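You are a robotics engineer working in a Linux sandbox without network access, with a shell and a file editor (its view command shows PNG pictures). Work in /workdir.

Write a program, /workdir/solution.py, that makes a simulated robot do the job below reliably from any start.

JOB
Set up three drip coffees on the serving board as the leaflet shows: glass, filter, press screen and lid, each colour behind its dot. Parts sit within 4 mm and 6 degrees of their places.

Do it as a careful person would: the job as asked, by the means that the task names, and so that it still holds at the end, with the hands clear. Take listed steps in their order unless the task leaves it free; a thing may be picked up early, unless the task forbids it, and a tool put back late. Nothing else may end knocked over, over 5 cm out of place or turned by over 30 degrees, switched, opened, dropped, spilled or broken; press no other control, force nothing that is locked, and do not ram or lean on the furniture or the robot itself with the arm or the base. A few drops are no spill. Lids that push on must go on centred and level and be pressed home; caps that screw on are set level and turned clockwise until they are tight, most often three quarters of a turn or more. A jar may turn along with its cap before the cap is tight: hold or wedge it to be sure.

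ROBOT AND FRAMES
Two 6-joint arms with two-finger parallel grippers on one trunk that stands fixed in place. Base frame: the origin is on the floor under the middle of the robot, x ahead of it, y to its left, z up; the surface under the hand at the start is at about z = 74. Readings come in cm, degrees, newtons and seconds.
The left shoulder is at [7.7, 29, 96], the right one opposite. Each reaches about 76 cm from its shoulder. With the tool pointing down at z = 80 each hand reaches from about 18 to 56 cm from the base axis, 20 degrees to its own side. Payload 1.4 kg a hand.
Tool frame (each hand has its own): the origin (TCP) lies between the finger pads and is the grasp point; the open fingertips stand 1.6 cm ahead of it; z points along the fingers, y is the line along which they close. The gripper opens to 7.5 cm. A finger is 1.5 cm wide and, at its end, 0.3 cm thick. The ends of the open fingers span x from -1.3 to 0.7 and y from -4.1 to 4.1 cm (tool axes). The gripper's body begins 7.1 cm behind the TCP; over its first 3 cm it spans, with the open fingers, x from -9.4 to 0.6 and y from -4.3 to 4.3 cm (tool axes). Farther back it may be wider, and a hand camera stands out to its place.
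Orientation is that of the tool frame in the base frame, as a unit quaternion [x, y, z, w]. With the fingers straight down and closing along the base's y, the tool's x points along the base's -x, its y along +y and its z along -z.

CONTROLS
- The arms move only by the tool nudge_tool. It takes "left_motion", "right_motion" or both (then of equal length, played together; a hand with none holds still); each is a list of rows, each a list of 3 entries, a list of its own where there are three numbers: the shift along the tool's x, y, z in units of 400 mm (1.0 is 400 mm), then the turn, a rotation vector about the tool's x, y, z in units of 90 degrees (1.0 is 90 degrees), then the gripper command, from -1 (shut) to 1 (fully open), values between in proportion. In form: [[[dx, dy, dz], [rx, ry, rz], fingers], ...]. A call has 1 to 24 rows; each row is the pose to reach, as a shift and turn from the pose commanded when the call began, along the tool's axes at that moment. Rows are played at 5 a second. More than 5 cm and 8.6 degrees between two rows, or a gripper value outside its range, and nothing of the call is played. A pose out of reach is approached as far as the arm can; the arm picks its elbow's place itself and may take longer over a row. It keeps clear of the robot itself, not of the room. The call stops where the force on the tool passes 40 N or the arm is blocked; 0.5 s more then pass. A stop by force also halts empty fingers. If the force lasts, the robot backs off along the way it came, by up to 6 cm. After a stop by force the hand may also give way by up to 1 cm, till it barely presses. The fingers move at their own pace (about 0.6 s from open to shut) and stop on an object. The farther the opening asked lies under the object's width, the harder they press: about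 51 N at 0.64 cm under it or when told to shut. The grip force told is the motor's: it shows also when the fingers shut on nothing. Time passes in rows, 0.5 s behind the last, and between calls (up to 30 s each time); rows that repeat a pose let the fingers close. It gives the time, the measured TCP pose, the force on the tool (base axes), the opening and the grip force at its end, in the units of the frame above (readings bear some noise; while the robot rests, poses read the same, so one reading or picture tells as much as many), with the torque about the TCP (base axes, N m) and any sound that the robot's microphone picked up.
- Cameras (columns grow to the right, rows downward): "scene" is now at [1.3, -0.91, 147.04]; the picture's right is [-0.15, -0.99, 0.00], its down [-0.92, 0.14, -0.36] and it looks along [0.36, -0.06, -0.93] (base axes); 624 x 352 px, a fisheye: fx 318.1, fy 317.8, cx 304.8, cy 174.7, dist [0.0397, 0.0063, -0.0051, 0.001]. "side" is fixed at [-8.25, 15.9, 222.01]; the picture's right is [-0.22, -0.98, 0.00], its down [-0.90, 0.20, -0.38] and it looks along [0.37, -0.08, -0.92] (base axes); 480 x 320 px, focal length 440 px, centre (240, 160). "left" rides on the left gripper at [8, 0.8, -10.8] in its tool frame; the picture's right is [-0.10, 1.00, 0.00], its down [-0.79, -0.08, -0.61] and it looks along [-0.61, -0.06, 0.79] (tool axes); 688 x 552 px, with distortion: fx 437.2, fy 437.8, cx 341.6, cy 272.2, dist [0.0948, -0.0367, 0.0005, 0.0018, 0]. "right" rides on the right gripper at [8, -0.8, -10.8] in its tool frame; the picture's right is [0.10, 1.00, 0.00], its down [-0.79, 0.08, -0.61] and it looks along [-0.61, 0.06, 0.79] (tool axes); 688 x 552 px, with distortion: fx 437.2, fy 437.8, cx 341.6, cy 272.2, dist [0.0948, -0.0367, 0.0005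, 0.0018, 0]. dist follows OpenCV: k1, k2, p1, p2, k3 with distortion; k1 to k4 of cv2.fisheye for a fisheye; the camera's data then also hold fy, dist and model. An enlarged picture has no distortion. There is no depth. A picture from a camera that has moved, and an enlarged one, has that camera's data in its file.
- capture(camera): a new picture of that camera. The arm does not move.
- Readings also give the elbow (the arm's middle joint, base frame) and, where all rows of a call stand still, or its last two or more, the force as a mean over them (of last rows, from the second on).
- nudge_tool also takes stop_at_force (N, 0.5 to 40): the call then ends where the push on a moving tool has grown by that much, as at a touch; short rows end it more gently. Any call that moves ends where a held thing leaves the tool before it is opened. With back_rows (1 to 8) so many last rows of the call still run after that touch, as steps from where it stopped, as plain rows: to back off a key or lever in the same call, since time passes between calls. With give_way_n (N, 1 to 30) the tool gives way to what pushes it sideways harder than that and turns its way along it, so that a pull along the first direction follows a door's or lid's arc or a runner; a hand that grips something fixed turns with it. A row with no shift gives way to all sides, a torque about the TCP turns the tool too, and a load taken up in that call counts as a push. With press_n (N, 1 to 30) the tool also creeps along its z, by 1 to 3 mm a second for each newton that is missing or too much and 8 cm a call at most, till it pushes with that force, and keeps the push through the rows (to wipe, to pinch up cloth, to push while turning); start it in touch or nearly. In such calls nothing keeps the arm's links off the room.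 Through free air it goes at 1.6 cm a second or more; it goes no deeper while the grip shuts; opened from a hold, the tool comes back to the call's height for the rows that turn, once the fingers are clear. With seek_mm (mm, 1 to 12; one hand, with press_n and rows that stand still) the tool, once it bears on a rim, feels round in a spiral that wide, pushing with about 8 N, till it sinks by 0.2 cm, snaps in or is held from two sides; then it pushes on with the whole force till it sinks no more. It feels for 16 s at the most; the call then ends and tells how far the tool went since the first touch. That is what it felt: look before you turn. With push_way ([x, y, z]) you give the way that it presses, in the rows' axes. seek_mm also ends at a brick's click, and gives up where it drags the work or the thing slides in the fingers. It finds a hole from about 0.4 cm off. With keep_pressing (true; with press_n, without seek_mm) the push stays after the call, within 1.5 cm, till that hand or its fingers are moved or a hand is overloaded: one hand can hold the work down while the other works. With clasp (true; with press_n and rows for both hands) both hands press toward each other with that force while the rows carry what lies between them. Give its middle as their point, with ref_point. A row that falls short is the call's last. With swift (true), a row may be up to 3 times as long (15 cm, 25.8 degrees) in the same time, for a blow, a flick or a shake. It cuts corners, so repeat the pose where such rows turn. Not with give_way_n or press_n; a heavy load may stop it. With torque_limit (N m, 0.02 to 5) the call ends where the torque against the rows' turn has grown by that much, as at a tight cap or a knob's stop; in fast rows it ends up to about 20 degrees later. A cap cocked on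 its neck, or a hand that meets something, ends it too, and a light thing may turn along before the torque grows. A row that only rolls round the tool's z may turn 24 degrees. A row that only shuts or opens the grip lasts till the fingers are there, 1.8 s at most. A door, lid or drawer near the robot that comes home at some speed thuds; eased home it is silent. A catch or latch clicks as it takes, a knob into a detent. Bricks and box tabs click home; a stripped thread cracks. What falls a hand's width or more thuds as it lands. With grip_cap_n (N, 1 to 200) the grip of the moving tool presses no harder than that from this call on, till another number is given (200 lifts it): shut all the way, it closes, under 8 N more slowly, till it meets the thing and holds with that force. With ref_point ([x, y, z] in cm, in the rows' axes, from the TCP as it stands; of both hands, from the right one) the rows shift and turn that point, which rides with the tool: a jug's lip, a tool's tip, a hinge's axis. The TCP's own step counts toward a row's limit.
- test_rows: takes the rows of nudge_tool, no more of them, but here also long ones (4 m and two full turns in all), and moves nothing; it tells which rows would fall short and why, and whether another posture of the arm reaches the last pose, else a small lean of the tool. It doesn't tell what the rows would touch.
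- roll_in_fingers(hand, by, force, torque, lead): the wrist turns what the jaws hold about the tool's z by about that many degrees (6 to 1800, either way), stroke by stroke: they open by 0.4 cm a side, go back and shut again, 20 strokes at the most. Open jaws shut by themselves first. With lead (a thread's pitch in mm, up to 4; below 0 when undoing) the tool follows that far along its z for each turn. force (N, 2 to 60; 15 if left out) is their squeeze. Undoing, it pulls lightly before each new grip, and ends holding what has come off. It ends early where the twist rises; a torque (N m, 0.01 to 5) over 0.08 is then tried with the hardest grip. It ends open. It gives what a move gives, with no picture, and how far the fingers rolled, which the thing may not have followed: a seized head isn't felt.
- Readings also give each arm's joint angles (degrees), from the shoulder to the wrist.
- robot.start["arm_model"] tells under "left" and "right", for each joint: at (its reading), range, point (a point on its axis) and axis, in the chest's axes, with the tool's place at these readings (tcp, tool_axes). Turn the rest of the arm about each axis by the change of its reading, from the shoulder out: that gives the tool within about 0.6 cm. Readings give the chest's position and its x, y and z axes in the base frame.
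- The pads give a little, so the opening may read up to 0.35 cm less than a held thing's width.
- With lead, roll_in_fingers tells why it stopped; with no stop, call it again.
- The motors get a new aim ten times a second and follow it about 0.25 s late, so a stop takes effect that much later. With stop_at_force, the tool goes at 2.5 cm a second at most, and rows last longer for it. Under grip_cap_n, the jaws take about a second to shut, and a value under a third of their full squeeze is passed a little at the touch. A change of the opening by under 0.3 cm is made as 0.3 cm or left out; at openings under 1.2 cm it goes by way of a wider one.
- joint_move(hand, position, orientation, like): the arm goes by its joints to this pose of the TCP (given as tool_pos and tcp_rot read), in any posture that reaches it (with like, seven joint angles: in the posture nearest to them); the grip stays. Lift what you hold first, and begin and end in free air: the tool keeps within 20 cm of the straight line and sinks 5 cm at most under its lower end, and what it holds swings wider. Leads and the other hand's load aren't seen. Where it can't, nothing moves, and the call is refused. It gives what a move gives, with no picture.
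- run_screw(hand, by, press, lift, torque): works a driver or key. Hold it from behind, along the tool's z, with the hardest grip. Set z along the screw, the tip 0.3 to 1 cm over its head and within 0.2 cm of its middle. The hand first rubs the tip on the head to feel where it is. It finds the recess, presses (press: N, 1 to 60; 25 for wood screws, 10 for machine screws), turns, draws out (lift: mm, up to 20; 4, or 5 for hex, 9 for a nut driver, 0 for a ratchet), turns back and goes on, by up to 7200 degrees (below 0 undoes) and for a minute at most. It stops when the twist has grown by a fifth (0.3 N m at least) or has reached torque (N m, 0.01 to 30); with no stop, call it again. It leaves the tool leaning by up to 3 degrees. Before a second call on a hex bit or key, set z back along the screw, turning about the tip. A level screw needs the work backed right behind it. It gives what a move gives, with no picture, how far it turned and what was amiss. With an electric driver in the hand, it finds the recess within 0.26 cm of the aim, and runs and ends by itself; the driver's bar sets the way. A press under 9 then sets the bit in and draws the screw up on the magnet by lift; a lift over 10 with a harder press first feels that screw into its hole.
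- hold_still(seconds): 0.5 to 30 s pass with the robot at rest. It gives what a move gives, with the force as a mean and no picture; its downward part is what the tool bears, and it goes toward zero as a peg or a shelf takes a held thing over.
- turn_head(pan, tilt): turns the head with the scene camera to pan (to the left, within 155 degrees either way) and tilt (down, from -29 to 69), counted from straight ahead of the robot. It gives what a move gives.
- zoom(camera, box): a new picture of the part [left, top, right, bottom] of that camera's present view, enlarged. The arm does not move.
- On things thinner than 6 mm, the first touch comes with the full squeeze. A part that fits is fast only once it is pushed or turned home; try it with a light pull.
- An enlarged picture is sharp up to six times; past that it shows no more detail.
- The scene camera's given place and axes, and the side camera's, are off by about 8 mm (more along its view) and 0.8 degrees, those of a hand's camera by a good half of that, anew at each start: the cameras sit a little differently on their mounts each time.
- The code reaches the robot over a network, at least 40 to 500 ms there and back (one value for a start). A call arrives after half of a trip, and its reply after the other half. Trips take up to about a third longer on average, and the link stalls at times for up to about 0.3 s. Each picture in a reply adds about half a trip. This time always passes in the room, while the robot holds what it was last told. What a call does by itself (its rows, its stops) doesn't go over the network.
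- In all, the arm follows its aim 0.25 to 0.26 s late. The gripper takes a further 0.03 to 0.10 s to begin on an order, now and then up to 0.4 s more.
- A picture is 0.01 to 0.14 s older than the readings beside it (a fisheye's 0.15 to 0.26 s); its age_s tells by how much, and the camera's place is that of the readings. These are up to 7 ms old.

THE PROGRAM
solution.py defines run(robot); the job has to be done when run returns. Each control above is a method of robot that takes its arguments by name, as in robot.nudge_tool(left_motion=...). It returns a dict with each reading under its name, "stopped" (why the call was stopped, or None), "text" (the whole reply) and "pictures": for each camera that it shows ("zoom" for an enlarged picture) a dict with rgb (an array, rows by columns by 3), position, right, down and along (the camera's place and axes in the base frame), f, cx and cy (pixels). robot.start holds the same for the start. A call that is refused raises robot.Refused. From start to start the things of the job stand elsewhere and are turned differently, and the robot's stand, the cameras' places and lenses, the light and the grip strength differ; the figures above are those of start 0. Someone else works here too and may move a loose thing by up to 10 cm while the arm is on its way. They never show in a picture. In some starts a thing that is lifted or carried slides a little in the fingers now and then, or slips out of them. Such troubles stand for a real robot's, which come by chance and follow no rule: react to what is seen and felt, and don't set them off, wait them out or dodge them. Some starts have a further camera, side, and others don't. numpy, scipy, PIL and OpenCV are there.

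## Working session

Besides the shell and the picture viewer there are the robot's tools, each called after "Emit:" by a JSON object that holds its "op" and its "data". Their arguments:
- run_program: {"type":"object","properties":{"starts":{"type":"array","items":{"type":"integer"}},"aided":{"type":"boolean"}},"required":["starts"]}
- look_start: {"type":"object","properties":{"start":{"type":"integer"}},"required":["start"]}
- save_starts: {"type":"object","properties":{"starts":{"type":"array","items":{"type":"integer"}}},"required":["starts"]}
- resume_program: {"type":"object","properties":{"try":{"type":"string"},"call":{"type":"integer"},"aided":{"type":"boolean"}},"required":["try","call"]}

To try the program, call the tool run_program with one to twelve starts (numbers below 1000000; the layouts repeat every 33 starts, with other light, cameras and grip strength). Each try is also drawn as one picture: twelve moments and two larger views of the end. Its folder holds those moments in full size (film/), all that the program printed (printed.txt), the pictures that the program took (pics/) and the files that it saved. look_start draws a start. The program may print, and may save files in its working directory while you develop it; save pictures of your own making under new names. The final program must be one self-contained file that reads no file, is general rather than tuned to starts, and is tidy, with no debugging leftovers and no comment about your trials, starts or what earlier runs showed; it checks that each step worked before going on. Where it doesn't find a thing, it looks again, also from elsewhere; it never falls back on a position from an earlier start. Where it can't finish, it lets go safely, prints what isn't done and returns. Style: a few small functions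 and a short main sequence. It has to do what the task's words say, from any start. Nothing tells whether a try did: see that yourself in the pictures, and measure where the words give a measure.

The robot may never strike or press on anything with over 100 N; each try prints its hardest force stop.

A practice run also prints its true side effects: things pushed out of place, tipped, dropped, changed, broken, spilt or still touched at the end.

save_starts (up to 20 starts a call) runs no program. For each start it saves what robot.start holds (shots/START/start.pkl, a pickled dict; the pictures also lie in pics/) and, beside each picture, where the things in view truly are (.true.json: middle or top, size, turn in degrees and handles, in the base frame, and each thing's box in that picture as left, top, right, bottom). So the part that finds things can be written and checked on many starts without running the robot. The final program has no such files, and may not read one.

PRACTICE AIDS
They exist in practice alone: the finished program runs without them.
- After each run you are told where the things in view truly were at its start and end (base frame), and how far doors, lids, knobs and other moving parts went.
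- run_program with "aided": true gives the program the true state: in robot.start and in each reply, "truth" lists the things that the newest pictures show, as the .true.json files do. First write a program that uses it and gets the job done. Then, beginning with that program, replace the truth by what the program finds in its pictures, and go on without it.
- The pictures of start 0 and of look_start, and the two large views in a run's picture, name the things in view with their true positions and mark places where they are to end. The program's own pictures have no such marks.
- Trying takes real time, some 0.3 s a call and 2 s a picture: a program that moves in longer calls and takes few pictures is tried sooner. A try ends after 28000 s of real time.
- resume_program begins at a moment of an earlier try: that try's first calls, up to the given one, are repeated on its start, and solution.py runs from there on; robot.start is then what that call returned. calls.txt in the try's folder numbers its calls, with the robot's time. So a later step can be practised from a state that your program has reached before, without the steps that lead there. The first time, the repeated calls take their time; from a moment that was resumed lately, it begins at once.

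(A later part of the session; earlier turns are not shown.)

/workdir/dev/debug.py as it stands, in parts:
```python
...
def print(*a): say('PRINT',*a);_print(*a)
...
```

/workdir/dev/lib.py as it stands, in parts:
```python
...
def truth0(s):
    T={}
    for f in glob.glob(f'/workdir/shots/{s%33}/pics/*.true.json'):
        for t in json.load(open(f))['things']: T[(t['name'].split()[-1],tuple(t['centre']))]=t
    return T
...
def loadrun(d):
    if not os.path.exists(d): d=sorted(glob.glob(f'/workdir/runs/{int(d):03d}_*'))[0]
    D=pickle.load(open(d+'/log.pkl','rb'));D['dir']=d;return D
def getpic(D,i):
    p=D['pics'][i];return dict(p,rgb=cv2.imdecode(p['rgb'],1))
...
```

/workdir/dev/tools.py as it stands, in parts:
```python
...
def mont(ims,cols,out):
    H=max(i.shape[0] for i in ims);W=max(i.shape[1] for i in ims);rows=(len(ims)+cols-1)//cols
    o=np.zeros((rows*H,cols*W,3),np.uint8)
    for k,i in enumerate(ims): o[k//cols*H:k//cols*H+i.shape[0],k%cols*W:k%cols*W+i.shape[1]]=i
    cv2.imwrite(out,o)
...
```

```bash
cd /workdir && cat src/50_plan.py src/60_hands.py
```

```text
# ---------------------------------------------------------------- planning

# Heights of the grasp over the part's foot, the gap read there, the openings before and after,
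# the foot's height over the foot of what bears the part, and how far the part dips into that.
Grip = namedtuple("Grip", "height highest width before after seat dip")
GRIPS = {"glass": Grip(5.0, 6.5, 5.5, 7.5, 7.5, 1.2, 1.0),
         "filter": Grip(2.9, 5.2, 5.4, 7.5, 7.5, 6.9, 0.6),
         "screen": Grip(2.85, 2.9, 1.3, 4.5, 2.1, COFFEE, 3.4),
         "lid": Grip(2.5, 2.8, 1.4, 4.5, 4.5, 5.1, 0.7)}
PAD, CAMERA = np.array([-0.15, 0.0, 0.9]), np.array([8.7, 0.0, -11.7])
LEAFLET_CLEAR = 59.0
Plan = namedtuple("Plan", "cost arm part grasp goal release")


def hand_balls(opening):
    """The gripper and its camera as rows of centre and radius, in the tool frame."""
    balls = [(*point, 0.2) for outline in finger_outlines(opening) for point in outline]
    balls += [(x, y, z, 1.2) for x in (-8.5, -4.5, -0.4) for y in (-5, -2.5, 0, 2.5, 5) for z in (-8, -11)]
    return np.array(balls + [(*CAMERA, 2.6), (4.5, 0, -12.0, 2.2)])


def clearance(balls, pose, obstacles):
    """The least room between the balls, carried to a pose, and the things that stand about."""
    points, room = apply(pose, balls[:, :3]), np.inf
    for thing in obstacles:
        local = apply(inv(thing.pose), points)
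        if thing.kind == "board":
            aside, over = (abs(local[:, :2]) - BOARD_HALF).max(1), local[:, 2] - BOARD_TOP
        else:
            radii, heights = np.transpose(SHAPES[thing.kind].hull)
            widest = np.interp(local[:, 2] - balls[:, 3] - 0.5, heights, np.maximum.accumulate(radii[::-1])[::-1])
            aside, over = np.hypot(*local[:, :2].T) - widest, local[:, 2] - heights[-1]
        room = min(room, (np.hypot(np.maximum(aside, 0), np.maximum(over, 0)) - balls[:, 3]).min())
    return room


def best_hold(arm, kind, middle, tilt, lift, obstacles):
    """Cost and tool pose of the best way to have the pads at a point, with reach left to lift."""
    radial, balls, options = bearing(middle - arm.shoulder), hand_balls(GRIPS[kind].before), [(np.inf, None)]
    for swing in (0, 12, -12, 24, -24, 36, -36):
        axes = tool_axes(radial + swing, tilt)
        pose = pose_of(middle - axes @ PAD, axes)
        stretch = arm.stretch(shifted(pose, lift * UP))
        room = clearance(balls, pose, obstacles) if stretch < FULL_STRETCH else 0
        if room > 0.3:
            options.append((abs(swing) / 12 + 4 * max(2.5 - room, 0) ** 2 + 1.5 * max(stretch - 48.5, 0) ** 2, pose))
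    return min(options, key=lambda option: option[0])


def plans_for(arm, part, goal, things):
    """The ways in which an arm can bring a part to a goal; upright at both ends, it keeps one tilt."""
    others = [thing for thing in things if thing.kind == "board"
              or min(norm((thing.place - place)[:2]) for place in (part.place, goal[:3, 3])) > 2]
    grip = GRIPS[part.kind]
    for tilt in range(15, 67, 3):
        camera_drop = (tool_axes(0, tilt) @ (PAD - CAMERA))[2]
        height = max(grip.height, camera_drop + 2.2)
        if height > grip.highest:
            return
        taking, grasp = best_hold(arm, part.kind, apply(part.pose, height * UP), tilt, 0.5, others)
        if grasp is not None:
            giving, release = best_hold(arm, part.kind, goal[:3, 3] + height * UP, tilt, grip.dip + 1.5, others)
            if release is not None:
                yield Plan(taking + giving + ((tilt - 27) / 8) ** 2, arm, part, grasp, goal, release)


def drawn_in(arm, pose):
    """The pose, drawn toward the shoulder till it is well in front of the leaflet."""
    out = (pose[:3, 3] - arm.shoulder) * (1, 1, 0)
    return shifted(pose, -out * max(pose[0, 3] - LEAFLET_CLEAR, 0) / max(out[0], 1))


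def route(arm, goal, obstacles, lowest=0.0):
    """Waypoints to a goal that keep off the shoulder and the leaflet, and rise over the obstacles."""
    balls, start = hand_balls(max(arm.gap, arm.opening)), arm.pose
    if arm.held:
        rim = ring(arm.held.size[0] - 0.2, -0.6)[::8, :3]
        balls = np.vstack([balls, np.c_[apply(arm.held.pose, rim), np.full(len(rim), 0.2)]])
    corners = [start, drawn_in(arm, start), drawn_in(arm, goal), goal]
    nearest = min(33, *(norm((pose[:3, 3] - arm.shoulder)[:2]) for pose in (start, goal)))
    path, heights = [], []
    for pose in [start] + steps_along(corners, 2.5, 6):
        out = (pose[:3, 3] - arm.shoulder) * (1, 1, 0)
        path.append(shifted(pose, unit(out) * max(nearest - norm(out), 0) - pose[2, 3] * UP))
        height = max(pose[2, 3], lowest)
        while height < 104 and clearance(balls, arm.within_reach(shifted(path[-1], height * UP)), obstacles) < 2.2:
            height += 0.7
        heights.append(height)
    index = np.arange(len(path))
    slopes = 2.0 * np.maximum(abs(index[:, None] - index) - 1, 0)
    return [shifted(pose, height * UP) for pose, height in zip(path, (heights - slopes).max(1))] + [goal]


# ---------------------------------------------------------------- taking and placing

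SQUEEZE = 22


def backward(pose):
    return -unit(pose[:3, 2] * (1, 1, 0))


def lean_between(a, b):
    """The turn, as a rotation vector, that brings the upright axis of pose a onto that of pose b."""
    return np.degrees(np.cross(a[:3, 2], b[:3, 2]))


def misfit(part, seat):
    """How far a part is beside its seat, how far over it, and by how much it leans."""
    offset = apply(inv(seat), part.place)
    return norm(offset[:2]), offset[2], norm(lean_between(part.pose, seat))


def is_seated(part, seat):
    """Whether a part has sunk into its seat, whose walls then keep it within 0.25 cm of the middle."""
    aside, over, lean = misfit(part, seat)
    return aside < 0.8 and -0.8 < over < min(GRIPS[part.kind].dip - 0.27, 0.7) and lean < 4.5


def sight(arm, view, things, others, reach):
    """Find things of known place in a view, and correct the arm's pose by them."""
    others = [thing for thing in others if thing not in things] + ([arm.held.moved(arm.pose)] if arm.held else [])
    match = locate(view, things, others, reach, min(reach, 2.0), min(2 * reach, 6.0))
    if match.share < 0.32 or not arm.correct(match.motion):
        raise Setback(f"the {things[0].kind} is not where it was")
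    view.pose = inv(match.motion) @ view.pose


def holds(arm):
    return arm.held is not None and abs(arm.gap - GRIPS[arm.held.kind].width) < 0.6


def watch_hold(arm, others=()):
    """Take a picture and measure in it how the held part lies in the fingers."""
    if not holds(arm):
        raise Setback(f"the {arm.held.kind} is not in the fingers")
    view = arm.look()
    pose, view.pose = view.pose, arm.mount
    others = [thing.moved(inv(arm.pose)) for thing in others]
    match = locate(view, [arm.held], others, 1.0, 0.5, 6.0, spread=[0.5, 0.1, 0.5, 1.5, 6.0, 1.5])
    if not others and match.share < 0.52:
        slid = locate(view, [arm.held], (), 3.0, 2.0, 18.0, spread=[1.5, 0.1, 1.5, 1.5, 15.0, 1.5])
        match = slid if slid.merit > match.merit + 0.04 else match
    if match.share > 0.33:
        arm.held = arm.held.moved(match.motion)
    elif not others:
        raise Setback(f"the {arm.held.kind} cannot be made out in the fingers")
    view.pose = pose
    return view


def rise(arm, height):
    arm.move(shifted(arm.pose, height * UP), pace=1.5)


def take(arm, part, grasp, things):
    """Grasp a part and lift it."""
    usual_error = arm.error
    above = (part.place[2] + part.size[1] + 1.8 - grasp[2, 3]) * UP
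    arm.opening = GRIPS[part.kind].before
    arm.move(*route(arm, shifted(grasp, above + 2.5 * UP + 3 * backward(grasp)), things))
    view = arm.look()
    sight(arm, view, [part], things, 3.5)
    if part.colour and shown_colour(view, part) != part.colour:
        raise Setback(f"the {part.kind} has another colour")
    arm.move(shifted(grasp, above), shifted(grasp, 0.6 * UP), pace=1.5)
    sight(arm, arm.look(), [part], things, 0.6)
    arm.settle(grasp)
    if apart(arm.pose, grasp)[0] > 0.6:
        raise Setback(f"the fingers did not get round the {part.kind}")
    arm.set_fingers(0, grip_cap_n=SQUEEZE)
    held = part.moved(inv(arm.pose))
    arm.held, arm.source = held.moved(pose_of((0, -held.place[1], 0))), (part.pose, grasp, arm.error)
    if not holds(arm):
        raise Setback(f"the fingers missed the {part.kind}")
    rise(arm, 3)
    arm.error = usual_error


def carrying_pose(arm, release, seat, height):
    """The tool pose, near the planned one, that has the held part square over its seat."""
    part = arm.held.moved(release)
    return about(part.place, turn(lean_between(part.pose, seat)), apply(seat, height * UP) - part.place) @ release


def lower_into(arm, seat, release, base, things):
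    """Line the held part up with its seat by the things of base, lower it, and tell if it got there."""
    dip, reach = GRIPS[arm.held.kind].dip, 3.5
    for _ in range(5):
        sight(arm, watch_hold(arm), base, things, reach)
        goal, reach = carrying_pose(arm, release, seat, dip + 1.0), 0.6
        distance, angle = apart(arm.pose, goal)
        if distance < 0.4 and angle < 2:
            break
        arm.move(goal, pace=1.5)
    else:
        raise Setback(f"the {arm.held.kind} cannot be lined up")
    arm.settle(carrying_pose(arm, release, seat, dip + 0.3))
    arm.move(carrying_pose(arm, release, seat, 0), pace=0.6)
    sight(arm, watch_hold(arm, base), base, things, 0.5)
    if is_seated(arm.held.moved(arm.pose), seat) and misfit(arm.held.moved(arm.pose), seat)[0] > 0.15:
        arm.settle(carrying_pose(arm, release, seat, 0))
    report(arm.held.moved(arm.pose), seat)
    return is_seated(arm.held.moved(arm.pose), seat)


def let_go(arm):
    """Open the fingers and draw them clear; gives the part as it was left."""
    part, arm.held = arm.held.moved(arm.pose), None
    arm.set_fingers(GRIPS[part.kind].after)
    straight = shifted(arm.pose, 4.5 * UP)
    arm.move(straight, shifted(straight, 4 * backward(straight)), pace=1.5)
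    return part


def put(arm, seat, release, base, things):
    """Set the held part into its seat; gives the part as the hand camera then sees it."""
    hover = GRIPS[arm.held.kind].dip + 3.5
    arm.move(*route(arm, shifted(carrying_pose(arm, release, seat, hover), 2 * backward(release)), things))
    for _ in range(3):
        if lower_into(arm, seat, release, base, things):
            break
        rise(arm, hover - 1)
    else:
        raise Setback(f"the {arm.held.kind} does not go into its place")
    part = let_go(arm)
    view = arm.look()
    sight(arm, view, base, things + [part], 1.0)
    return part.moved(locate(view, [part], things, 0.6, 0.5, 3.0).motion)


def put_back(arm, things):
    """Return the held part to where it was taken from."""
    rise(arm, 4)
    usual_error, (place, grasp, arm.error) = arm.error, arm.source
    arm.move(*route(arm, carrying_pose(arm, grasp, place, 4), things))
    with suppress(Setback):
        watch_hold(arm)
    arm.move(*[carrying_pose(arm, grasp, place, height) for height in (2, 0.1)], pace=0.8)
    let_go(arm)
    arm.error = usual_error
```

```bash
cd /workdir && cat src/70_job.py dev/debug.py build.sh; cat dev/lib.py
```

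```text
# ---------------------------------------------------------------- the job

ROUNDS = 30
RELAY_SPOTS = [pose_of((34, y, TABLE)) for y in (0, 7, -7, 14, -14)]


def toward(start, goal, limit):
    """An upright pose like start, shifted along the table toward the goal by limit cm at most."""
    way = (goal - start)[:3, 3] * (1, 1, 0)
    return shifted(start, unit(way) * min(norm(way), limit))


class Bench:
    """What is known of the table: the board, the stack in each recess, and the loose parts."""

    def __init__(self, robot):
        self.head = Head(robot)
        self.arms = [Arm(robot, "left"), Arm(robot, "right")]
        self.board, self.colours, self.stacks, self.loose = None, [], [[], [], []], []
        self.misses, self.chance = 0, np.random.default_rng(0)

    @property
    def placed(self):
        return [part for stack in self.stacks for part in stack]

    @property
    def things(self):
        return [self.board] + self.placed + self.loose if self.board else []

    def wanted(self):
        return [(kind, colour if kind in COLOURED else "")
                for colour, stack in zip(self.colours, self.stacks) for kind in ORDER[len(stack):]]

    def open_stations(self, kind):
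        return [station for station, stack in enumerate(self.stacks) if len(stack) == ORDER.index(kind)]

    def next_part(self, station, stack):
        """The part that goes on a stack, as near the recess's axis as what bears it allows."""
        kind, axis = ORDER[len(stack)], self.board.pose @ pose_of((*RECESSES[station], 0))
        under = toward(stack[:2][-1].pose, axis, 0.12) if stack else axis
        return Thing(kind, shifted(under, GRIPS[kind].seat * UP), self.colours[station] if kind in COLOURED else "")

    def park(self, arms):
        for arm in arms:
            if apart(arm.pose, arm.rest)[0] > 5:
                arm.move(*route(arm, arm.rest, self.things, lowest=94))

    def clear_hands(self):
        """Put back what is held, and draw both hands off the table."""
        for arm in self.arms:
            if holds(arm):
                put_back(arm, self.things)
            elif arm.opening == 0:
                arm.held = None
                arm.set_fingers(min(arm.gap + 1.0, 7.5))
        self.park(self.arms)
        for arm in self.arms:
            if arm.mount is None:
                arm.calibrate()

    def read_board(self, views):
        if self.board is None:
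            board = self.head.level(views, find_board(views[0], [], 1.0))
            self.colours = dot_colours(views[0], board)
        else:
            board = find_board(views[0], [part.moved(inv(self.board.pose)) for part in self.placed], 0.02)
            self.stacks = [[part.moved(board.pose @ inv(self.board.pose)) for part in stack] for stack in self.stacks]
        self.board = board

    def read_stack(self, view, station):
        """Take a station's stack to be what the head sees; gives its top part if that sits askew."""
        stack = list(self.stacks[station])
        beside = [part for part in self.placed if part not in stack]
        while len(stack) < len(ORDER):
            stack.append(self.next_part(station, stack))
        glass, cup, screen, lid = seen = [seen_at(view, part, beside + stack[:k]) for k, part in enumerate(stack)]
        height = 4 if lid else 3 if cup and screen else 2 if cup else 1 if glass else 0
        askew = height > 0 and not is_seated(seen[height - 1], stack[height - 1].pose)
        self.stacks[station] = stack[:height - askew]
        return [seen[height - 1]] if askew else []

    def survey(self):
        views = self.head.views((0, 14, -14)[self.misses // 2 % 3], [(50, y, 76) for y in (0, 38, -38)], 105)
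        self.read_board(views)
        self.loose = [part for station in range(3) for part in self.read_stack(views[0], station)]
        self.loose += find_parts(views, self.missing(), self.things)

    def missing(self):
        wanted = self.wanted()
        for part in self.loose:
            wanted.remove((part.kind, part.colour))
        return wanted

    def plans(self, part, goal):
        return [plan for arm in self.arms for plan in plans_for(arm, part, goal, self.things)]

    def options(self, kind):
        """Plans with their stations: easy ones first, then those by way of a relay spot, then the rest.

        Far stations come before near ones. After misses chance has a say, so that other plans get a turn.
        """
        def ranked(options):
            return [option[1:] for option in sorted(options, key=lambda option: option[0]
                                                    + self.chance.uniform(0, 2 * max(self.misses - 1, 0)))]

        jobs = [(part, self.next_part(station, self.stacks[station]).pose, station)
                for station in self.open_stations(kind)
                for part in self.loose if part.kind == kind and part.colour in ("", self.colours[station])]
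        direct = [(plan.cost - 0.7 * abs(goal[1, 3] - 50 * np.sign(part.place[1] - self.board.place[1])), plan, station)
                  for part, goal, station in jobs for plan in self.plans(part, goal)]
        yield from ranked(option for option in direct if option[1].cost < 13)
        relays = []
        for (part, goal, _), spot in product(jobs, RELAY_SPOTS):
            resting = replace(part, pose=spot)
            if stands_free(resting, self.things, 2.0):
                onward = min([plan.cost for plan in self.plans(resting, goal)], default=np.inf)
                relays += [(plan.cost + onward, plan, None) for plan in self.plans(part, spot) if onward < 13]
        yield from ranked(relays)
        yield from ranked(option for option in direct if option[1].cost >= 13)

    def choose(self, kind):
        for plan, station in islice(self.options(kind), 40):
            self.park([arm for arm in self.arms if arm is not plan.arm])
            if plan.arm.reaches(plan.grasp, plan.release):
                return plan, station
        raise Setback(f"no {kind} is found within reach")

    def work(self):
        """Bring the parts of the first kind that is wanted to their places, or one to a relay spot."""
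        kind = ORDER[min(len(stack) for stack in self.stacks)]
        while self.open_stations(kind):
            plan, station = self.choose(kind)
            take(plan.arm, plan.part, plan.grasp, self.things)
            self.loose.remove(plan.part)
            base = ([] if station is None else self.stacks[station][:2][::-1]) + [self.board]
            part = put(plan.arm, plan.goal, plan.release, base, self.things)
            if station is None:
                self.loose.append(part)
                self.misses += 1
                return
            if not is_seated(part, plan.goal):
                raise Setback(f"the {kind} does not look seated")
            self.stacks[station].append(replace(part, pose=toward(plan.goal, part.pose, 0.25)))
            self.misses = 0


def run(robot):
    bench = Bench(robot)
    for _ in range(ROUNDS):
        try:
            bench.clear_hands()
            bench.survey()
            if not bench.wanted():
                return
            bench.work()
        except (Setback, robot.Refused) as setback:
            print(f"Looking again: {setback}.")
            bench.misses += 1
            if bench.misses > 6:
                break
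    with suppress(Setback, robot.Refused):
        bench.clear_hands()
    print("Not done:", ", ".join(f"{colour} {kind}".strip() for kind, colour in bench.wanted()) or "all of it")


# ======== development wrapper
import pickle,traceback,time,sys
np.set_printoptions(precision=2,suppress=True,linewidth=200)
LOG=[];FITS=[];OUT=[];PICS=[];ARMS=[]
def say(*a): OUT.append(' '.join(str(x) for x in a))
def rv(m): return Rotation.from_matrix(m[:3,:3]).as_rotvec(degrees=True)
class Proxy:
    def __init__(s,r): s.r=r;s.start=r.start;s.Refused=r.Refused;s.n=0
    def __getattr__(s,name):
        def f(**k):
            r=getattr(s.r,name)(**k);s.n+=1
            e={a:b for a,b in r.items() if a not in('pictures','arm_model')};e.update(n=s.n,name=name,args=k);LOG.append(e)
            for c,p in r.get('pictures',{}).items():
                p['id']=len(PICS);p['call']=s.n;PICS.append(dict(p,rgb=cv2.imencode('.jpg',p['rgb'],[1,97,cv2.IMWRITE_JPEG_SAMPLING_FACTOR,cv2.IMWRITE_JPEG_SAMPLING_FACTOR_444])[1]))
            if name=='nudge_tool':
                h='left' if 'left_motion' in k else 'right'
                say(f"{s.n:3d} t{r['t']:.0f} {h[0]} rows {len(k[h+'_motion'])}",np.array(r[h+'_tool_pos']),'F',np.array(r[h+'_ft_force']),'gap',r[h+'_finger_gap'],r[h+'_finger_force'],r['stopped'] or '','SHORT' if 'out of reach' in r['text'] else '',r.get('sound') or r.get('sounds') or '')
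            return r
        return f
_locate=locate
def locate(view,things,others=(),*a,**k):
    m=_locate(view,things,others,*a,**k)
    who=sys._getframe(1).f_code.co_name
    FITS.append(dict(pic=view.picture['id'],pose=view.pose.copy(),free=np.packbits(view.free),things=[(t.kind,t.pose,t.colour) for t in things],others=[(t.kind,t.pose,t.colour) for t in others],a=a,k=k,match=tuple(m),who=who))
    say(f"      fit{len(FITS)-1} {who} {things[0].kind} share {m.share:.2f} m {m.merit:.2f}",apply(m.motion,things[0].place)-things[0].place,rv(m.motion).round(1))
    return m
_correct=Arm.correct
def correct(self,motion):
    ok=_correct(self,motion);say('        err',self.error[:3,3],rv(self.error).round(1),'' if ok else 'REJECTED');return ok
Arm.correct=correct
_take=take
def take(arm,part,grasp,*a):
    say('TAKE',arm.name,part.kind,part.colour,part.place,'tilt %.0f'%np.degrees(np.arccos(-grasp[2,2])),'head %.0f'%bearing(grasp[:3,2]));return _take(arm,part,grasp,*a)
_put=put
def put(arm,seat,release,*a):
    say('PUT',seat[:3,3],'head %.0f'%bearing(release[:3,2]));p=_put(arm,seat,release,*a)
    if p is not None: say('  placed',apply(inv(seat),p.place),lean_between(seat,p.pose).round(1))
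    return p
def report(p,seat): say('  at release',apply(inv(seat),p.place),lean_between(seat,p.pose).round(1))
_survey=Bench.survey
def survey(self):
    _survey(self);say('SURVEY',self.board.place,[len(x) for x in self.stacks],'missing',self.missing(),'off-table',[(p.kind,p.place,round(misfit(p,np.eye(4))[2])) for p in self.loose if p.place[2]>74.5 or misfit(p,np.eye(4))[2]>3])
Bench.survey=survey
_print=print
def print(*a): say('PRINT',*a);_print(*a)
_run=run
def run(robot):
    t0=time.process_time();P=Proxy(robot)
    try: _run(P)
    except Exception: say(traceback.format_exc());_print(traceback.format_exc()[-400:])
    _print('calls',P.n,'pics',len(PICS),'cpu %.0f'%(time.process_time()-t0))
    pickle.dump(dict(log=LOG,fits=FITS,pics=PICS),open('log.pkl','wb'));open('out.txt','w').write('\n'.join(OUT)+'\n')
#!/bin/sh
cd /workdir
if [ "$1" = final ]; then cat src/*.py > solution.py; else cat src/*.py dev/debug.py > solution.py; fi
python3 -c "import solution"
import sys,glob;sys.path.insert(0,'/workdir/dev')
from tools import *
for _f in sorted(glob.glob('/workdir/src/[0-8]*.py')): exec(compile(open(_f).read(),_f,'exec'),globals())
def truth0(s):
    T={}
    for f in glob.glob(f'/workdir/shots/{s%33}/pics/*.true.json'):
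        for t in json.load(open(f))['things']: T[(t['name'].split()[-1],tuple(t['centre']))]=t
    return T
def overlay(view,things,others=(),out=400,pad=15,flip=True):
    e=view.outline(things,others);u=view.pixels(e[:,:3]);u=u[view.shows(e[:,:3])]
    if len(u)==0:u=np.array([[0,0],[600,500]])
    m=(u.max(0)+u.min(0))/2
    return crop(view.picture['rgb'],*m,np.ptp(u,axis=0).max()/2+pad,out,u,flip)
def loadrun(d):
    if not os.path.exists(d): d=sorted(glob.glob(f'/workdir/runs/{int(d):03d}_*'))[0]
    D=pickle.load(open(d+'/log.pkl','rb'));D['dir']=d;return D
def getpic(D,i):
    p=D['pics'][i];return dict(p,rgb=cv2.imdecode(p['rgb'],1))
def getfit(D,i):
    f=D['fits'][i];v=View(getpic(D,f['pic']),f['pose'].copy());v.free=np.unpackbits(f['free'])[:v.free.size].reshape(v.free.shape)
    return v,[Thing(*t) for t in f['things']],[Thing(*t) for t in f['others']],f
def showfit(D,i,m=None,scale=0.75,full=True):
    v,T,O,f=getfit(D,i);m=f['match'][0] if m is None else m
    T=[t.moved(m) for t in T];flip='dist' in v.picture
    if not full: im=overlay(v,T,O,flip=flip)
    else:
        e=v.outline(T,O);u=v.pixels(e[:,:3])[v.shows(e[:,:3])];im=v.picture['rgb'][:,:,::-1].copy()
        im[v.free==0]=im[v.free==0]*0.6+[50,0,50]
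        for p in u: cv2.circle(im,(int(p[0]*16),int(p[1]*16)),18,(0,255,0),-1,cv2.LINE_AA,4)
        im=cv2.resize(im[::-1,::-1] if flip else im,None,fx=scale,fy=scale,interpolation=cv2.INTER_AREA)
    cv2.putText(im,f"{i} {f['who']} {f['match'][1]:.2f}",(3,14),0,0.5,(0,0,255),1);return im
```

View /workdir/start0/pics/000_scene.png

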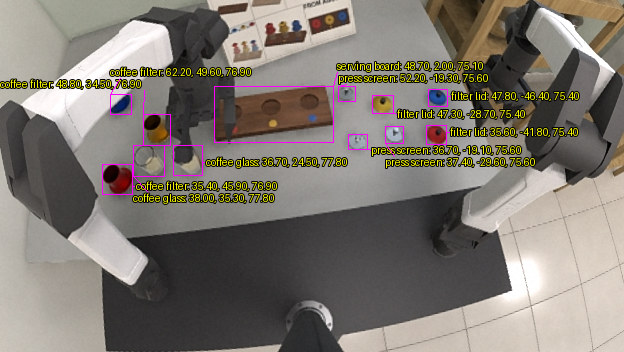

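```bash
cd /workdir && ls runs | tail -14; ls runs/012_start13; cat dev/plansim.py dev/show.py; cat tmp/truths.py | head -40; cat tmp/w12.py; cat dev/tools.py
```

```text
011_start6
011_start7
012_start11
012_start12
012_start13
012_start14
012_start16
012_start18
012_start19
012_start20
012_start21
012_start22
012_start23
012_start8
calls.txt
film
film.png
log.pkl
out.txt
pics
printed.txt
solution.py
exec(open('/workdir/dev/lib.py').read())
import time,types
from multiprocessing import Pool
BOARDS={2:(48.7,2),5:(53.7,7),30:(53.7,-3),12:None,15:(48.7,12),17:(53.7,7),31:(48.7,-8)}
def one(s):
    st=pickle.load(open(f'shots/{s}/start.pkl','rb'));B=Bench(types.SimpleNamespace(start=st));T=truth0(s)
    b=[c for n,c in T if n=='board']
    if b:b=b[0][:2]
    else:
        L=[c[1] for n,c in T if n in COLOURED[:1]+ORDER[:1]];R=[c[1] for n,c in T if n in ORDER[2:]];b=BOARDS.get(s) or (48.7,np.clip((min(L)+max(R))/2,-8,12))
    B.board=Thing('board',pose_of((*b,74)));B.colours=['red','yellow','blue'];o=f'{s:2d} {np.round(b)} ';rng=np.random.default_rng(s)
    for k in ORDER:
        P=[c for n,c in T if n==k];cols=list(rng.permutation(B.colours))
        B.loose+=[Thing(k,pose_of((c[0],c[1],74)),cols.pop() if k in COLOURED else '') for c in P]
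    t=time.time()
    for k in ORDER:
        o+='| '
        while B.open_stations(k):
            p,stn=next(B.options(k),(None,None))
            if p is None:
                o+='NONE ';[B.stacks[i].append(B.next_part(i,B.stacks[i])) for i in B.open_stations(k)];break
            o+=f"{p.arm.name[0]}{'R' if stn is None else stn}:{np.degrees(np.arccos(-p.grasp[2,2])):.0f}({p.cost:.0f}) "
            B.loose.remove(p.part)
            if stn is None:B.loose.append(replace(p.part,pose=p.goal))
            else:B.stacks[stn].append(B.next_part(stn,B.stacks[stn]))
    return o+' t%.0f'%(time.time()-t)
for o in Pool(2).imap(one,range(33)):print(o)
exec(open('/workdir/dev/lib.py').read())
D=loadrun(sys.argv[1]);cols=int(sys.argv[2]);full=sys.argv[3]!='c'
mont([showfit(D,int(i),scale=float(sys.argv[3]) if full else 1,full=full) for i in sys.argv[4:]],cols,'/workdir/tmp/m.png')
import re,numpy as np
num=lambda s:np.array([float(x) for x in re.findall(r'-?\d+\.?\d*(?:e-?\d+)?',s)])
TR={'012':{8:"0 1 0 -1 0 0 1 2 0 0 2 1 1 2 1 1 3 2 0 2 0 0 1 0",11:"1 1 2 -1 -2 1 1 2 1 -1 -3 1 3 1 0 0 -2 2 2 3 1 0 -2 1",12:"0 1 1 0 0 -2 0 2 0 0 -1 -2 0 3 1 1 -1 0 -1 3 1 1 -1 -1",
14:"-2 0 2 -1 0 0 -1 1 3 0 1 0 0 3 2 2 2 -1 0 2 3 1 1 -2",20:"1 -1 1 1 1 0 2 0 1 2 1 1 2 -1 0 2 1 3 2 0 -1 2 0 2",21:"1 1 0 -1 1 0 2 2 0 -1 2 1 1 1 0 1 2 2 3 3 0 0 1 2",
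22:"0 1 -1 0 0 1 1 3 -2 0 -1 1 0 1 -1 1 -1 3 0 3 -3 0 -2 3",23:"0 1 1 0 1 0 -1 1 0 1 1 1 -1 1 0 3 2 2 0 1 0 2 1 0",
18:"0 -1 2 -1 1 0 1 -2 0 0 1 -1 1 -1 0 1 2 1 2 -3 0 1 2 0",19:"0 0 -1 -1 0 0 0 0 -1 0 0 1 -1 0 -1 0 0 2 0 0 -1 1 -1 2"}}
exec(open('tmp/w10.py').read().split('def one')[0])
def one(a):
    run,s=a
    D=loadrun(f'runs/{run}_start{s}');T=num(TR[run][s]).reshape(4,3,2)/10;R={}
    B=Bench(types.SimpleNamespace(start=pickle.load(open(f'shots/{s%33}/start.pkl','rb'))))
    for n,S in enumerate(surveys(D)):
        V=[View(p,camera_pose(p)@B.head.mount) for p in (getpic(D,i) for i in S[:1])]
        B.read_board(V)
        for st in range(3):B.read_stack(V[0],st)
        B.read_board(V)
        for st,stack in enumerate(B.stacks):
            for k in ([0] if len(stack)==1 else [1] if len(stack)>1 else []):
                p=stack[k];m=locate(V[0],[p],[o for o in B.placed if o is not p],0.6,0,0,spread=[.4,.4,.01,.05,.05,.05])
                R[st,len(stack)]=apply(inv(p.pose),p.moved(m.motion).place)[:2]
    return [[s,st,*np.concatenate([R[st,n] for n in (1,2,3,4)]),*T[1,st]] for st in range(3)]
R=np.array(sum(Pool(2).map(one,[('012',s) for s in TR['012']]),[]))
print('start st | glass | filter@2 | @3 | @4 | true');
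for st in range(3): print(R[R[:,1]==st])
print('f2-g',(R[:,4:6]-R[:,2:4]).mean(0),(R[:,4:6]-R[:,2:4]).std(0),'f2',R[:,4:6].mean(0),R[:,4:6].std(0))
for n,a,b in(('3-2',6,4),('4-3',8,6),('4-true',8,10)):d=R[:,a:a+2]-R[:,b:b+2];print(n,d.mean(0),d.std(0))
import numpy as np,cv2,json,pickle,glob,os
from scipy.spatial.transform import Rotation as Rot
np.set_printoptions(precision=2,suppress=True,linewidth=170)
def load(f):
    c=json.load(open(f[:-4]+'.json'))
    for k in('position','right','down','along','dist'):
        if k in c:c[k]=np.array(c[k],float)
    c['rgb']=cv2.imread(f)[:,:,::-1].copy();return c
def axes(c):
    R=np.array([c['right'],c['down'],c['along']]).T
    u,_,v=np.linalg.svd(R);return u@v
def projc(c,X):
    x,y=X[...,0]/X[...,2],X[...,1]/X[...,2]
    if c.get('model')=='fisheye':
        r=np.hypot(x,y)+1e-9;t=np.arctan(r);k=c['dist']
        f=t*(1+k[0]*t**2+k[1]*t**4+k[2]*t**6+k[3]*t**8)/r;x,y=x*f,y*f
    elif c.get('model')=='radial':
        k1,k2,p1,p2,k3=c['dist'];r2=x*x+y*y;f=1+k1*r2+k2*r2**2+k3*r2**3
        x,y=x*f+2*p1*x*y+p2*(r2+2*x*x),y*f+p1*(r2+2*y*y)+2*p2*x*y
    return np.stack([x*c['f']+c['cx'],y*c.get('fy',c['f'])+c['cy']],-1)
def proj(c,P): return projc(c,(np.asarray(P,float)-c['position'])@axes(c))
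def circle(r,z,c=(0,0),n=90):
    a=np.linspace(0,2*np.pi,n,endpoint=False)
    return np.c_[c[0]+r*np.cos(a),c[1]+r*np.sin(a),np.full(n,z)]
def crop(im,cx,cy,h,out=500,pts=None,flip=False):
    s=out/(2*h);M=np.array([[s,0,-(cx-h)*s],[0,s,-(cy-h)*s]])
    o=cv2.warpAffine(np.ascontiguousarray(im[:,:,::-1]),M,(out,out),flags=cv2.INTER_CUBIC)
    if pts is not None:
        for p in pts:
            q=M@[p[0],p[1],1]
            if np.all(np.abs(q)<5000): cv2.circle(o,(int(q[0]*16),int(q[1]*16)),14,(0,255,0),-1,cv2.LINE_AA,4)
    return o[::-1,::-1].copy() if flip else o
def mont(ims,cols,out):
    H=max(i.shape[0] for i in ims);W=max(i.shape[1] for i in ims);rows=(len(ims)+cols-1)//cols
    o=np.zeros((rows*H,cols*W,3),np.uint8)
    for k,i in enumerate(ims): o[k//cols*H:k//cols*H+i.shape[0],k%cols*W:k%cols*W+i.shape[1]]=i
    cv2.imwrite(out,o)
def loadlog(d):
    L=pickle.load(open(d+'/log.pkl','rb'))
    for e in L:
        for c,p in e['pictures'].items(): p['rgb']=cv2.imdecode(p['rgb'],1)
    return L
```

```bash
cd /workdir && cat tmp/w10.py; for s in 13 16; do grep -E "TAKE|PRINT|SURVEY" runs/012_start$s/out.txt | tail -22 | cut -c1-200; done
```

```text
exec(open('/workdir/dev/lib.py').read());exec(open('tmp/truths.py').read())
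import types
from multiprocessing import Pool
def surveys(D):
    z=[i for i,p in enumerate(D['pics']) if 'dist' not in p];return [z[k:k+3] for k in range(0,len(z),3)]
def one(s):
    D=loadrun(f'runs/012_start{s}');T=num(TR['012'][s]).reshape(4,3,2)/10;R=[]
    B=Bench(types.SimpleNamespace(start=pickle.load(open(f'shots/{s%33}/start.pkl','rb'))))
    for n,S in enumerate(surveys(D)):
        V=[View(p,camera_pose(p)@B.head.mount) for p in (getpic(D,i) for i in S[:1])]
        B.read_board(V)
        for st in range(3):B.read_stack(V[0],st)
        B.read_board(V)
        for st,stack in enumerate(B.stacks):
            if stack:
                p=stack[-1];m=locate(V[0],[p],[o for o in B.placed if o is not p],0.6,0,0,spread=[.4,.4,.01,.05,.05,.05])
                d=apply(inv(p.pose),p.moved(m.motion).place)[:2];R.append((s,len(stack)-1,st,*d,*(d-T[len(stack)-1,st])))
    return R
R=np.array(sum(Pool(2).map(one,TR['012']),[]))
for k in range(4):
    r=R[R[:,1]==k];print(ORDER[k],len(r),'err mean',r[:,5:].mean(0),'sd',r[:,5:].std(0),'by station',[r[r[:,2]==st][:,5:].mean(0) for st in range(3)])
    print('   by start',' '.join(str(r[r[:,0]==s][:,5:].mean(0)) for s in TR['012']))
SURVEY [49.09 -6.68 74.  ] [2, 2, 1] missing [] off-table []
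TAKE right filter blue [33.57  0.25 74.  ] tilt 27 head 48
SURVEY [49.09 -6.69 74.01] [2, 2, 2] missing [] off-table []
TAKE right screen  [ 51.55 -29.77  74.  ] tilt 27 head 0
PRINT Looking again: the filter is not where it was.
SURVEY [49.09 -6.69 74.01] [2, 2, 2] missing [] off-table []
TAKE right screen  [ 51.63 -29.67  74.  ] tilt 30 head 0
TAKE right screen  [ 44.43 -30.42  74.  ] tilt 27 head -1
PRINT Looking again: no screen is found within reach.
SURVEY [49.09 -6.69 74.01] [3, 3, 2] missing [] off-table []
PRINT Looking again: no screen is found within reach.
SURVEY [48.94 -6.65 74.02] [3, 3, 2] missing [] off-table []
PRINT Looking again: no screen is found within reach.
SURVEY [48.94 -6.65 74.02] [3, 3, 2] missing [] off-table []
PRINT Looking again: no screen is found within reach.
SURVEY [49.22 -6.76 73.99] [3, 3, 2] missing [('screen', '')] off-table []
PRINT Looking again: no screen is found within reach.
SURVEY [49.22 -6.76 74.  ] [3, 3, 2] missing [] off-table []
PRINT Looking again: no screen is found within reach.
SURVEY [49.09 -6.69 74.  ] [3, 3, 2] missing [] off-table []
PRINT Looking again: no screen is found within reach.
PRINT Not done: red lid, yellow lid, screen, blue lid
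TAKE left glass  [54.37 14.58 74.  ] tilt 27 head -18
SURVEY [48.85 -7.89 73.99] [1, 1, 1] missing [] off-table []
TAKE left filter blue [66.68 36.04 74.  ] tilt 48 head 6
TAKE left filter yellow [66.38 19.09 74.  ] tilt 30 head -10
TAKE left filter red [33.65 28.1  74.  ] tilt 27 head -4
SURVEY [48.84 -7.88 74.02] [2, 2, 2] missing [] off-table []
TAKE right screen  [ 46.24 -31.75  74.  ] tilt 30 head -2
TAKE right screen  [ 34.63 -31.13  74.  ] tilt 27 head -2
PRINT Looking again: no screen is found within reach.
SURVEY [48.84 -7.88 74.02] [3, 3, 2] missing [('screen', '')] off-table []
PRINT Looking again: no screen is found within reach.
SURVEY [48.91 -7.83 74.02] [3, 3, 2] missing [] off-table []
PRINT Looking again: no screen is found within reach.
SURVEY [48.91 -7.83 74.02] [3, 3, 2] missing [] off-table []
PRINT Looking again: no screen is found within reach.
SURVEY [48.77 -7.89 74.  ] [3, 3, 2] missing [('screen', '')] off-table []
PRINT Looking again: no screen is found within reach.
SURVEY [48.77 -7.89 74.  ] [3, 3, 2] missing [('screen', '')] off-table []
PRINT Looking again: no screen is found within reach.
SURVEY [48.85 -7.87 74.01] [3, 3, 2] missing [('screen', '')] off-table []
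PRINT Looking again: no screen is found within reach.
PRINT Not done: red lid, yellow lid, screen, blue lid
```

```bash
cd /workdir && cat > tmp/x1.py <<'E'
exec(open('/workdir/dev/lib.py').read())
ims=[]
for s in (13,16):
    D=loadrun(f'runs/012_start{s}')
    z=[i for i,p in enumerate(D['pics']) if 'dist' not in p]
    p=getpic(D,z[-3]);print(p['rgb'].shape,p['f'],p['position'])
    ims.append(p['rgb'][:,:,::-1])
mont(ims,2,'tmp/m.png')
E
python3 tmp/x1.py
```

```text
(624, 624, 3) 880.1 [  2.85   0.   148.31]
(624, 624, 3) 879.5 [  2.84  -0.01 148.29]
```

View /workdir/tmp/m.png

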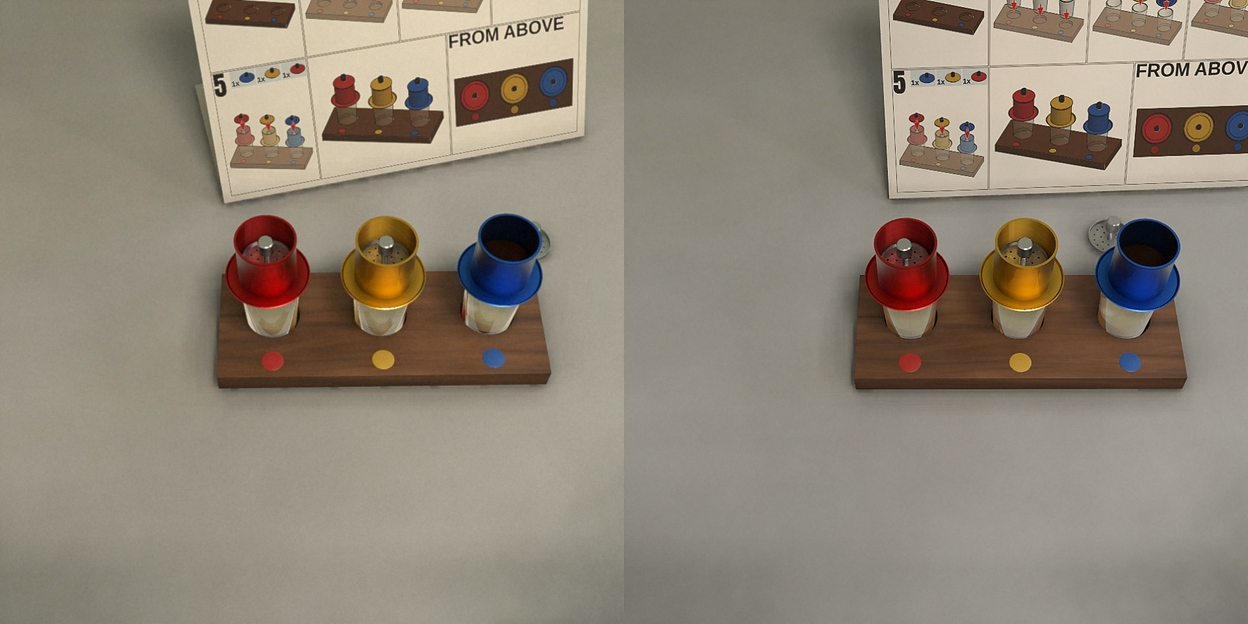

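```bash
cd /workdir && python3 dev/plansim.py; cat > tmp/x2.py <<'E'
exec(open('/workdir/dev/lib.py').read())
for s in (13,16):
    print(s,[(n,c[:2]) for n,c in truth0(s) if n in('screen','lid','board','leaflet')])
E
python3 tmp/x2.py; grep -E "TAKE|PRINT|SURVEY" runs/012_start13/out.txt | head -14 | cut -c1-200
```

```text
 0 [49.  2.] | l2:30(0) l1:27(0) l0:27(0) | l2:33(1) l1:27(0) l0:27(0) | l0:27(0) r1:30(0) r2:27(0) | r0:42(4) r1:30(0) r2:27(0)  t4
 1 [49.  2.] | r2:27(0) l1:27(0) l0:27(0) | l2:33(2) l1:27(0) l0:27(0) | l0:27(0) r1:30(0) r2:27(2) | r0:42(4) r1:30(0) r2:27(0)  t4
 2 [49.  2.] | l2:30(0) l1:27(0) l0:27(0) | l2:36(3) l1:27(0) l0:27(0) | l0:27(0) r1:30(0) r2:33(1) | r0:42(4) r1:30(0) r2:27(0)  t3
 3 [49.  2.] | r2:27(0) l1:27(0) l0:27(0) | l2:33(1) l1:27(0) l0:27(0) | l0:27(0) r1:30(0) r2:27(0) | r0:42(4) r1:30(0) r2:27(0)  t3
 4 [49.  2.] | r2:27(0) l1:27(0) l0:27(1) | l2:36(2) l1:27(0) l0:27(0) | l0:27(0) r1:30(0) r2:27(0) | r0:42(4) r1:36(1) r2:27(0)  t3
 5 [54.  7.] | r2:27(0) l1:27(0) l0:30(0) | l2:36(1) l1:27(0) l0:54(13) | l0:36(3) l1:42(4) r2:33(1) | r1:42(4) r2:30(0) rR:36(1) l0:27(0)  t3
 6 [49. -3.] | r2:27(0) l1:27(0) l0:27(0) | l2:39(4) l1:27(0) l0:27(0) | l0:27(0) r1:27(0) r2:27(0) | r0:36(1) r1:27(0) r2:27(0)  t4
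 7 [49.  2.] | l2:30(0) l1:27(0) l0:27(0) | l2:33(3) l1:27(0) l0:27(0) | l0:30(0) r1:30(0) r2:27(0) | r0:42(4) r1:30(0) r2:27(0)  t3
 8 [49.  2.] | r2:27(0) l1:27(0) l0:27(0) | l1:27(0) l2:48(12) l0:27(0) | l0:33(1) r1:30(0) r2:27(0) | r0:42(4) r1:30(0) r2:27(0)  t3
 9 [49. -8.] | r2:27(0) l1:30(0) l0:30(0) | r2:45(6) l1:30(2) l0:27(0) | r0:30(0) r1:27(0) r2:27(0) | r0:30(0) r1:27(0) r2:27(0)  t3
10 [49. -8.] | r2:27(0) l1:30(0) l0:27(1) | l2:48(7) l1:36(1) l0:27(0) | r0:30(0) r1:27(0) r2:27(1) | r0:30(0) r1:36(2) r2:27(0)  t3
11 [49.  2.] | l2:30(2) l1:30(3) l0:27(0) | l2:33(1) l1:27(0) l0:27(0) | l0:27(0) r1:30(0) r2:27(0) | r0:42(4) r1:30(0) r2:27(0)  t3
12 [49.  2.] | l2:30(0) l1:27(0) l0:27(0) | l2:33(1) l1:24(0) l0:27(0) | r0:42(4) r1:30(0) r2:27(0) | r0:42(4) r1:33(1) r2:27(0)  t3
13 [49. -5.] | r2:30(1) l1:27(0) l0:27(3) | l2:42(5) l1:30(0) l0:27(0) | r0:33(1) r1:27(0) r2:27(0) | r0:39(2) r1:27(0) r2:27(0)  t3
14 [49. -8.] | r2:27(0) l1:30(0) l0:27(0) | l2:48(7) l1:33(1) l0:33(1) | r0:30(0) r1:27(0) r2:27(0) | r0:30(0) r1:27(0) r2:36(1)  t3
15 [49. 12.] | l2:27(0) l1:27(0) l0:27(0) | l2:27(0) l1:27(0) l0:27(0) | l0:27(0) r1:42(4) r2:30(0) | r1:42(5) r2:27(0) rR:27(0) l0:27(0)  t4
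16 [49. -8.] | r2:27(0) l1:30(0) l0:27(0) | r2:42(4) l1:36(1) l0:36(1) | r0:30(0) r1:27(0) r2:27(0) | r0:30(0) r1:27(0) r2:27(0)  t3
17 [54.  7.] | r2:27(0) l1:27(0) l0:27(0) | l2:36(1) l1:48(8) l0:45(5) | l0:27(0) l1:36(3) r2:30(0) | r1:42(4) r2:36(2) rR:30(0) l0:27(0)  t4
18 [49.  2.] | l2:30(0) l1:24(0) l0:27(3) | l2:33(1) l1:27(0) l0:27(0) | l0:27(1) r1:30(0) r2:27(0) | r0:42(4) r1:42(5) r2:27(0)  t3
19 [49.  2.] | r2:27(0) l1:27(0) l0:27(0) | l2:33(1) l1:27(0) l0:27(0) | l0:27(0) r1:30(0) r2:27(0) | r0:42(4) r1:30(0) r2:27(0)  t4
20 [49.  2.] | r2:30(0) l1:27(0) l0:30(0) | l2:33(1) l1:33(1) l0:27(0) | l0:27(0) r1:30(0) r2:27(0) | r0:42(4) r1:30(0) r2:27(0)  t3
21 [49.  2.] | r2:27(0) l1:27(0) l0:27(0) | l2:33(1) l1:30(0) l0:27(0) | l0:30(2) r1:30(0) r2:27(0) | r0:42(4) r1:30(0) r2:27(0)  t3
22 [49.  2.] | r2:27(0) l1:27(0) l0:27(0) | l2:33(1) l1:39(2) l0:27(0) | l0:27(0) r1:30(0) r2:27(0) | r0:42(4) r1:30(0) r2:27(0)  t3
23 [49. -0.] | r2:27(0) l1:27(0) l0:27(0) | l2:36(2) l1:27(0) l0:27(0) | l0:27(0) r1:27(0) r2:27(4) | r0:39(2) r1:27(0) r2:27(0)  t4
24 [49.  2.] | r2:27(0) l1:24(0) l0:27(1) | l2:33(1) l1:27(0) l0:42(4) | l0:27(0) r1:30(0) r2:27(0) | r0:42(4) r1:30(0) r2:27(0)  t3
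25 [54. -3.] | r2:39(2) l1:33(1) l0:27(0) | l2:48(7) l1:33(3) l0:27(0) | l0:30(0) r1:33(1) r2:27(1) | r0:42(4) r1:30(1) r2:27(0)  t3
26 [49.  2.] | l2:30(0) l1:27(0) l0:27(0) | l2:33(1) l1:27(0) l0:27(0) | l0:27(0) r1:30(0) r2:27(0) | r0:42(4) r1:30(0) r2:27(0)  t4
27 [54. -3.] | r2:27(0) l1:33(1) l0:27(0) | l2:48(7) l1:33(1) l0:27(0) | r0:42(4) r1:33(1) r2:27(0) | r0:48(7) r1:30(1) r2:27(0)  t3
28 [49.  2.] | l2:30(0) l1:27(0) l0:27(0) | l2:33(1) l1:30(0) l0:33(1) | l0:33(2) r1:30(0) r2:27(0) | r0:42(4) r1:30(0) r2:27(0)  t3
29 [49. -4.] | r2:27(0) l1:27(0) l0:27(0) | l2:42(4) l1:27(0) l0:27(0) | r0:36(1) r1:27(0) r2:27(0) | r0:33(1) r1:27(0) r2:27(0)  t3
30 [54. -3.] | r2:27(0) l1:33(1) l0:27(0) | l2:48(7) l1:33(1) l0:27(0) | r0:42(4) r1:33(1) r2:27(0) | r0:42(4) r1:30(1) r2:33(1)  t3
31 [49. -8.] | r2:27(0) l1:30(0) l0:27(0) | l1:33(1) l0:27(0) lR:27(0) r2:27(0) | r0:30(0) r1:27(0) r2:27(0) | r1:27(0) r0:48(8) r2:27(0)  t5
32 [49.  2.] | r2:30(0) l1:27(0) l0:27(0) | l2:33(3) l1:27(0) l0:27(0) | l0:27(0) r1:30(0) r2:27(4) | r0:42(4) r1:30(0) r2:27(0)  t3
13 [('screen', (43.7, -31.7)), ('lid', (32.7, -43.3)), ('screen', (59.6, -24.4)), ('lid', (49.1, -40.8)), ('screen', (50.9, -31.2)), ('lid', (66.8, -46.3))]
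16 [('screen', (46.0, -31.9)), ('lid', (42.3, -50.1)), ('screen', (61.0, -18.6)), ('lid', (51.3, -40.1)), ('screen', (34.4, -31.2)), ('lid', (53.7, -55.1)), ('board', (48.7, -8.0))]
SURVEY [49.1  -6.68 74.  ] [0, 0, 0] missing [] off-table []
TAKE right glass  [42.56 16.48 73.99] tilt 33 head 52
TAKE left glass  [39.69 24.69 74.  ] tilt 30 head -9
TAKE left glass  [55.42 15.22 74.  ] tilt 27 head -17
SURVEY [49.1  -6.69 73.99] [1, 1, 1] missing [] off-table []
TAKE left filter yellow [65.42 25.47 74.  ] tilt 33 head -4
TAKE left filter red [35.2  39.73 74.  ] tilt 27 head 18
TAKE left filter blue [61.68 37.05 74.  ] tilt 27 head 7
SURVEY [49.09 -6.68 74.  ] [2, 2, 1] missing [] off-table []
TAKE right filter blue [33.57  0.25 74.  ] tilt 27 head 48
SURVEY [49.09 -6.69 74.01] [2, 2, 2] missing [] off-table []
TAKE right screen  [ 51.55 -29.77  74.  ] tilt 27 head 0
PRINT Looking again: the filter is not where it was.
SURVEY [49.09 -6.69 74.01] [2, 2, 2] missing [] off-table []
```

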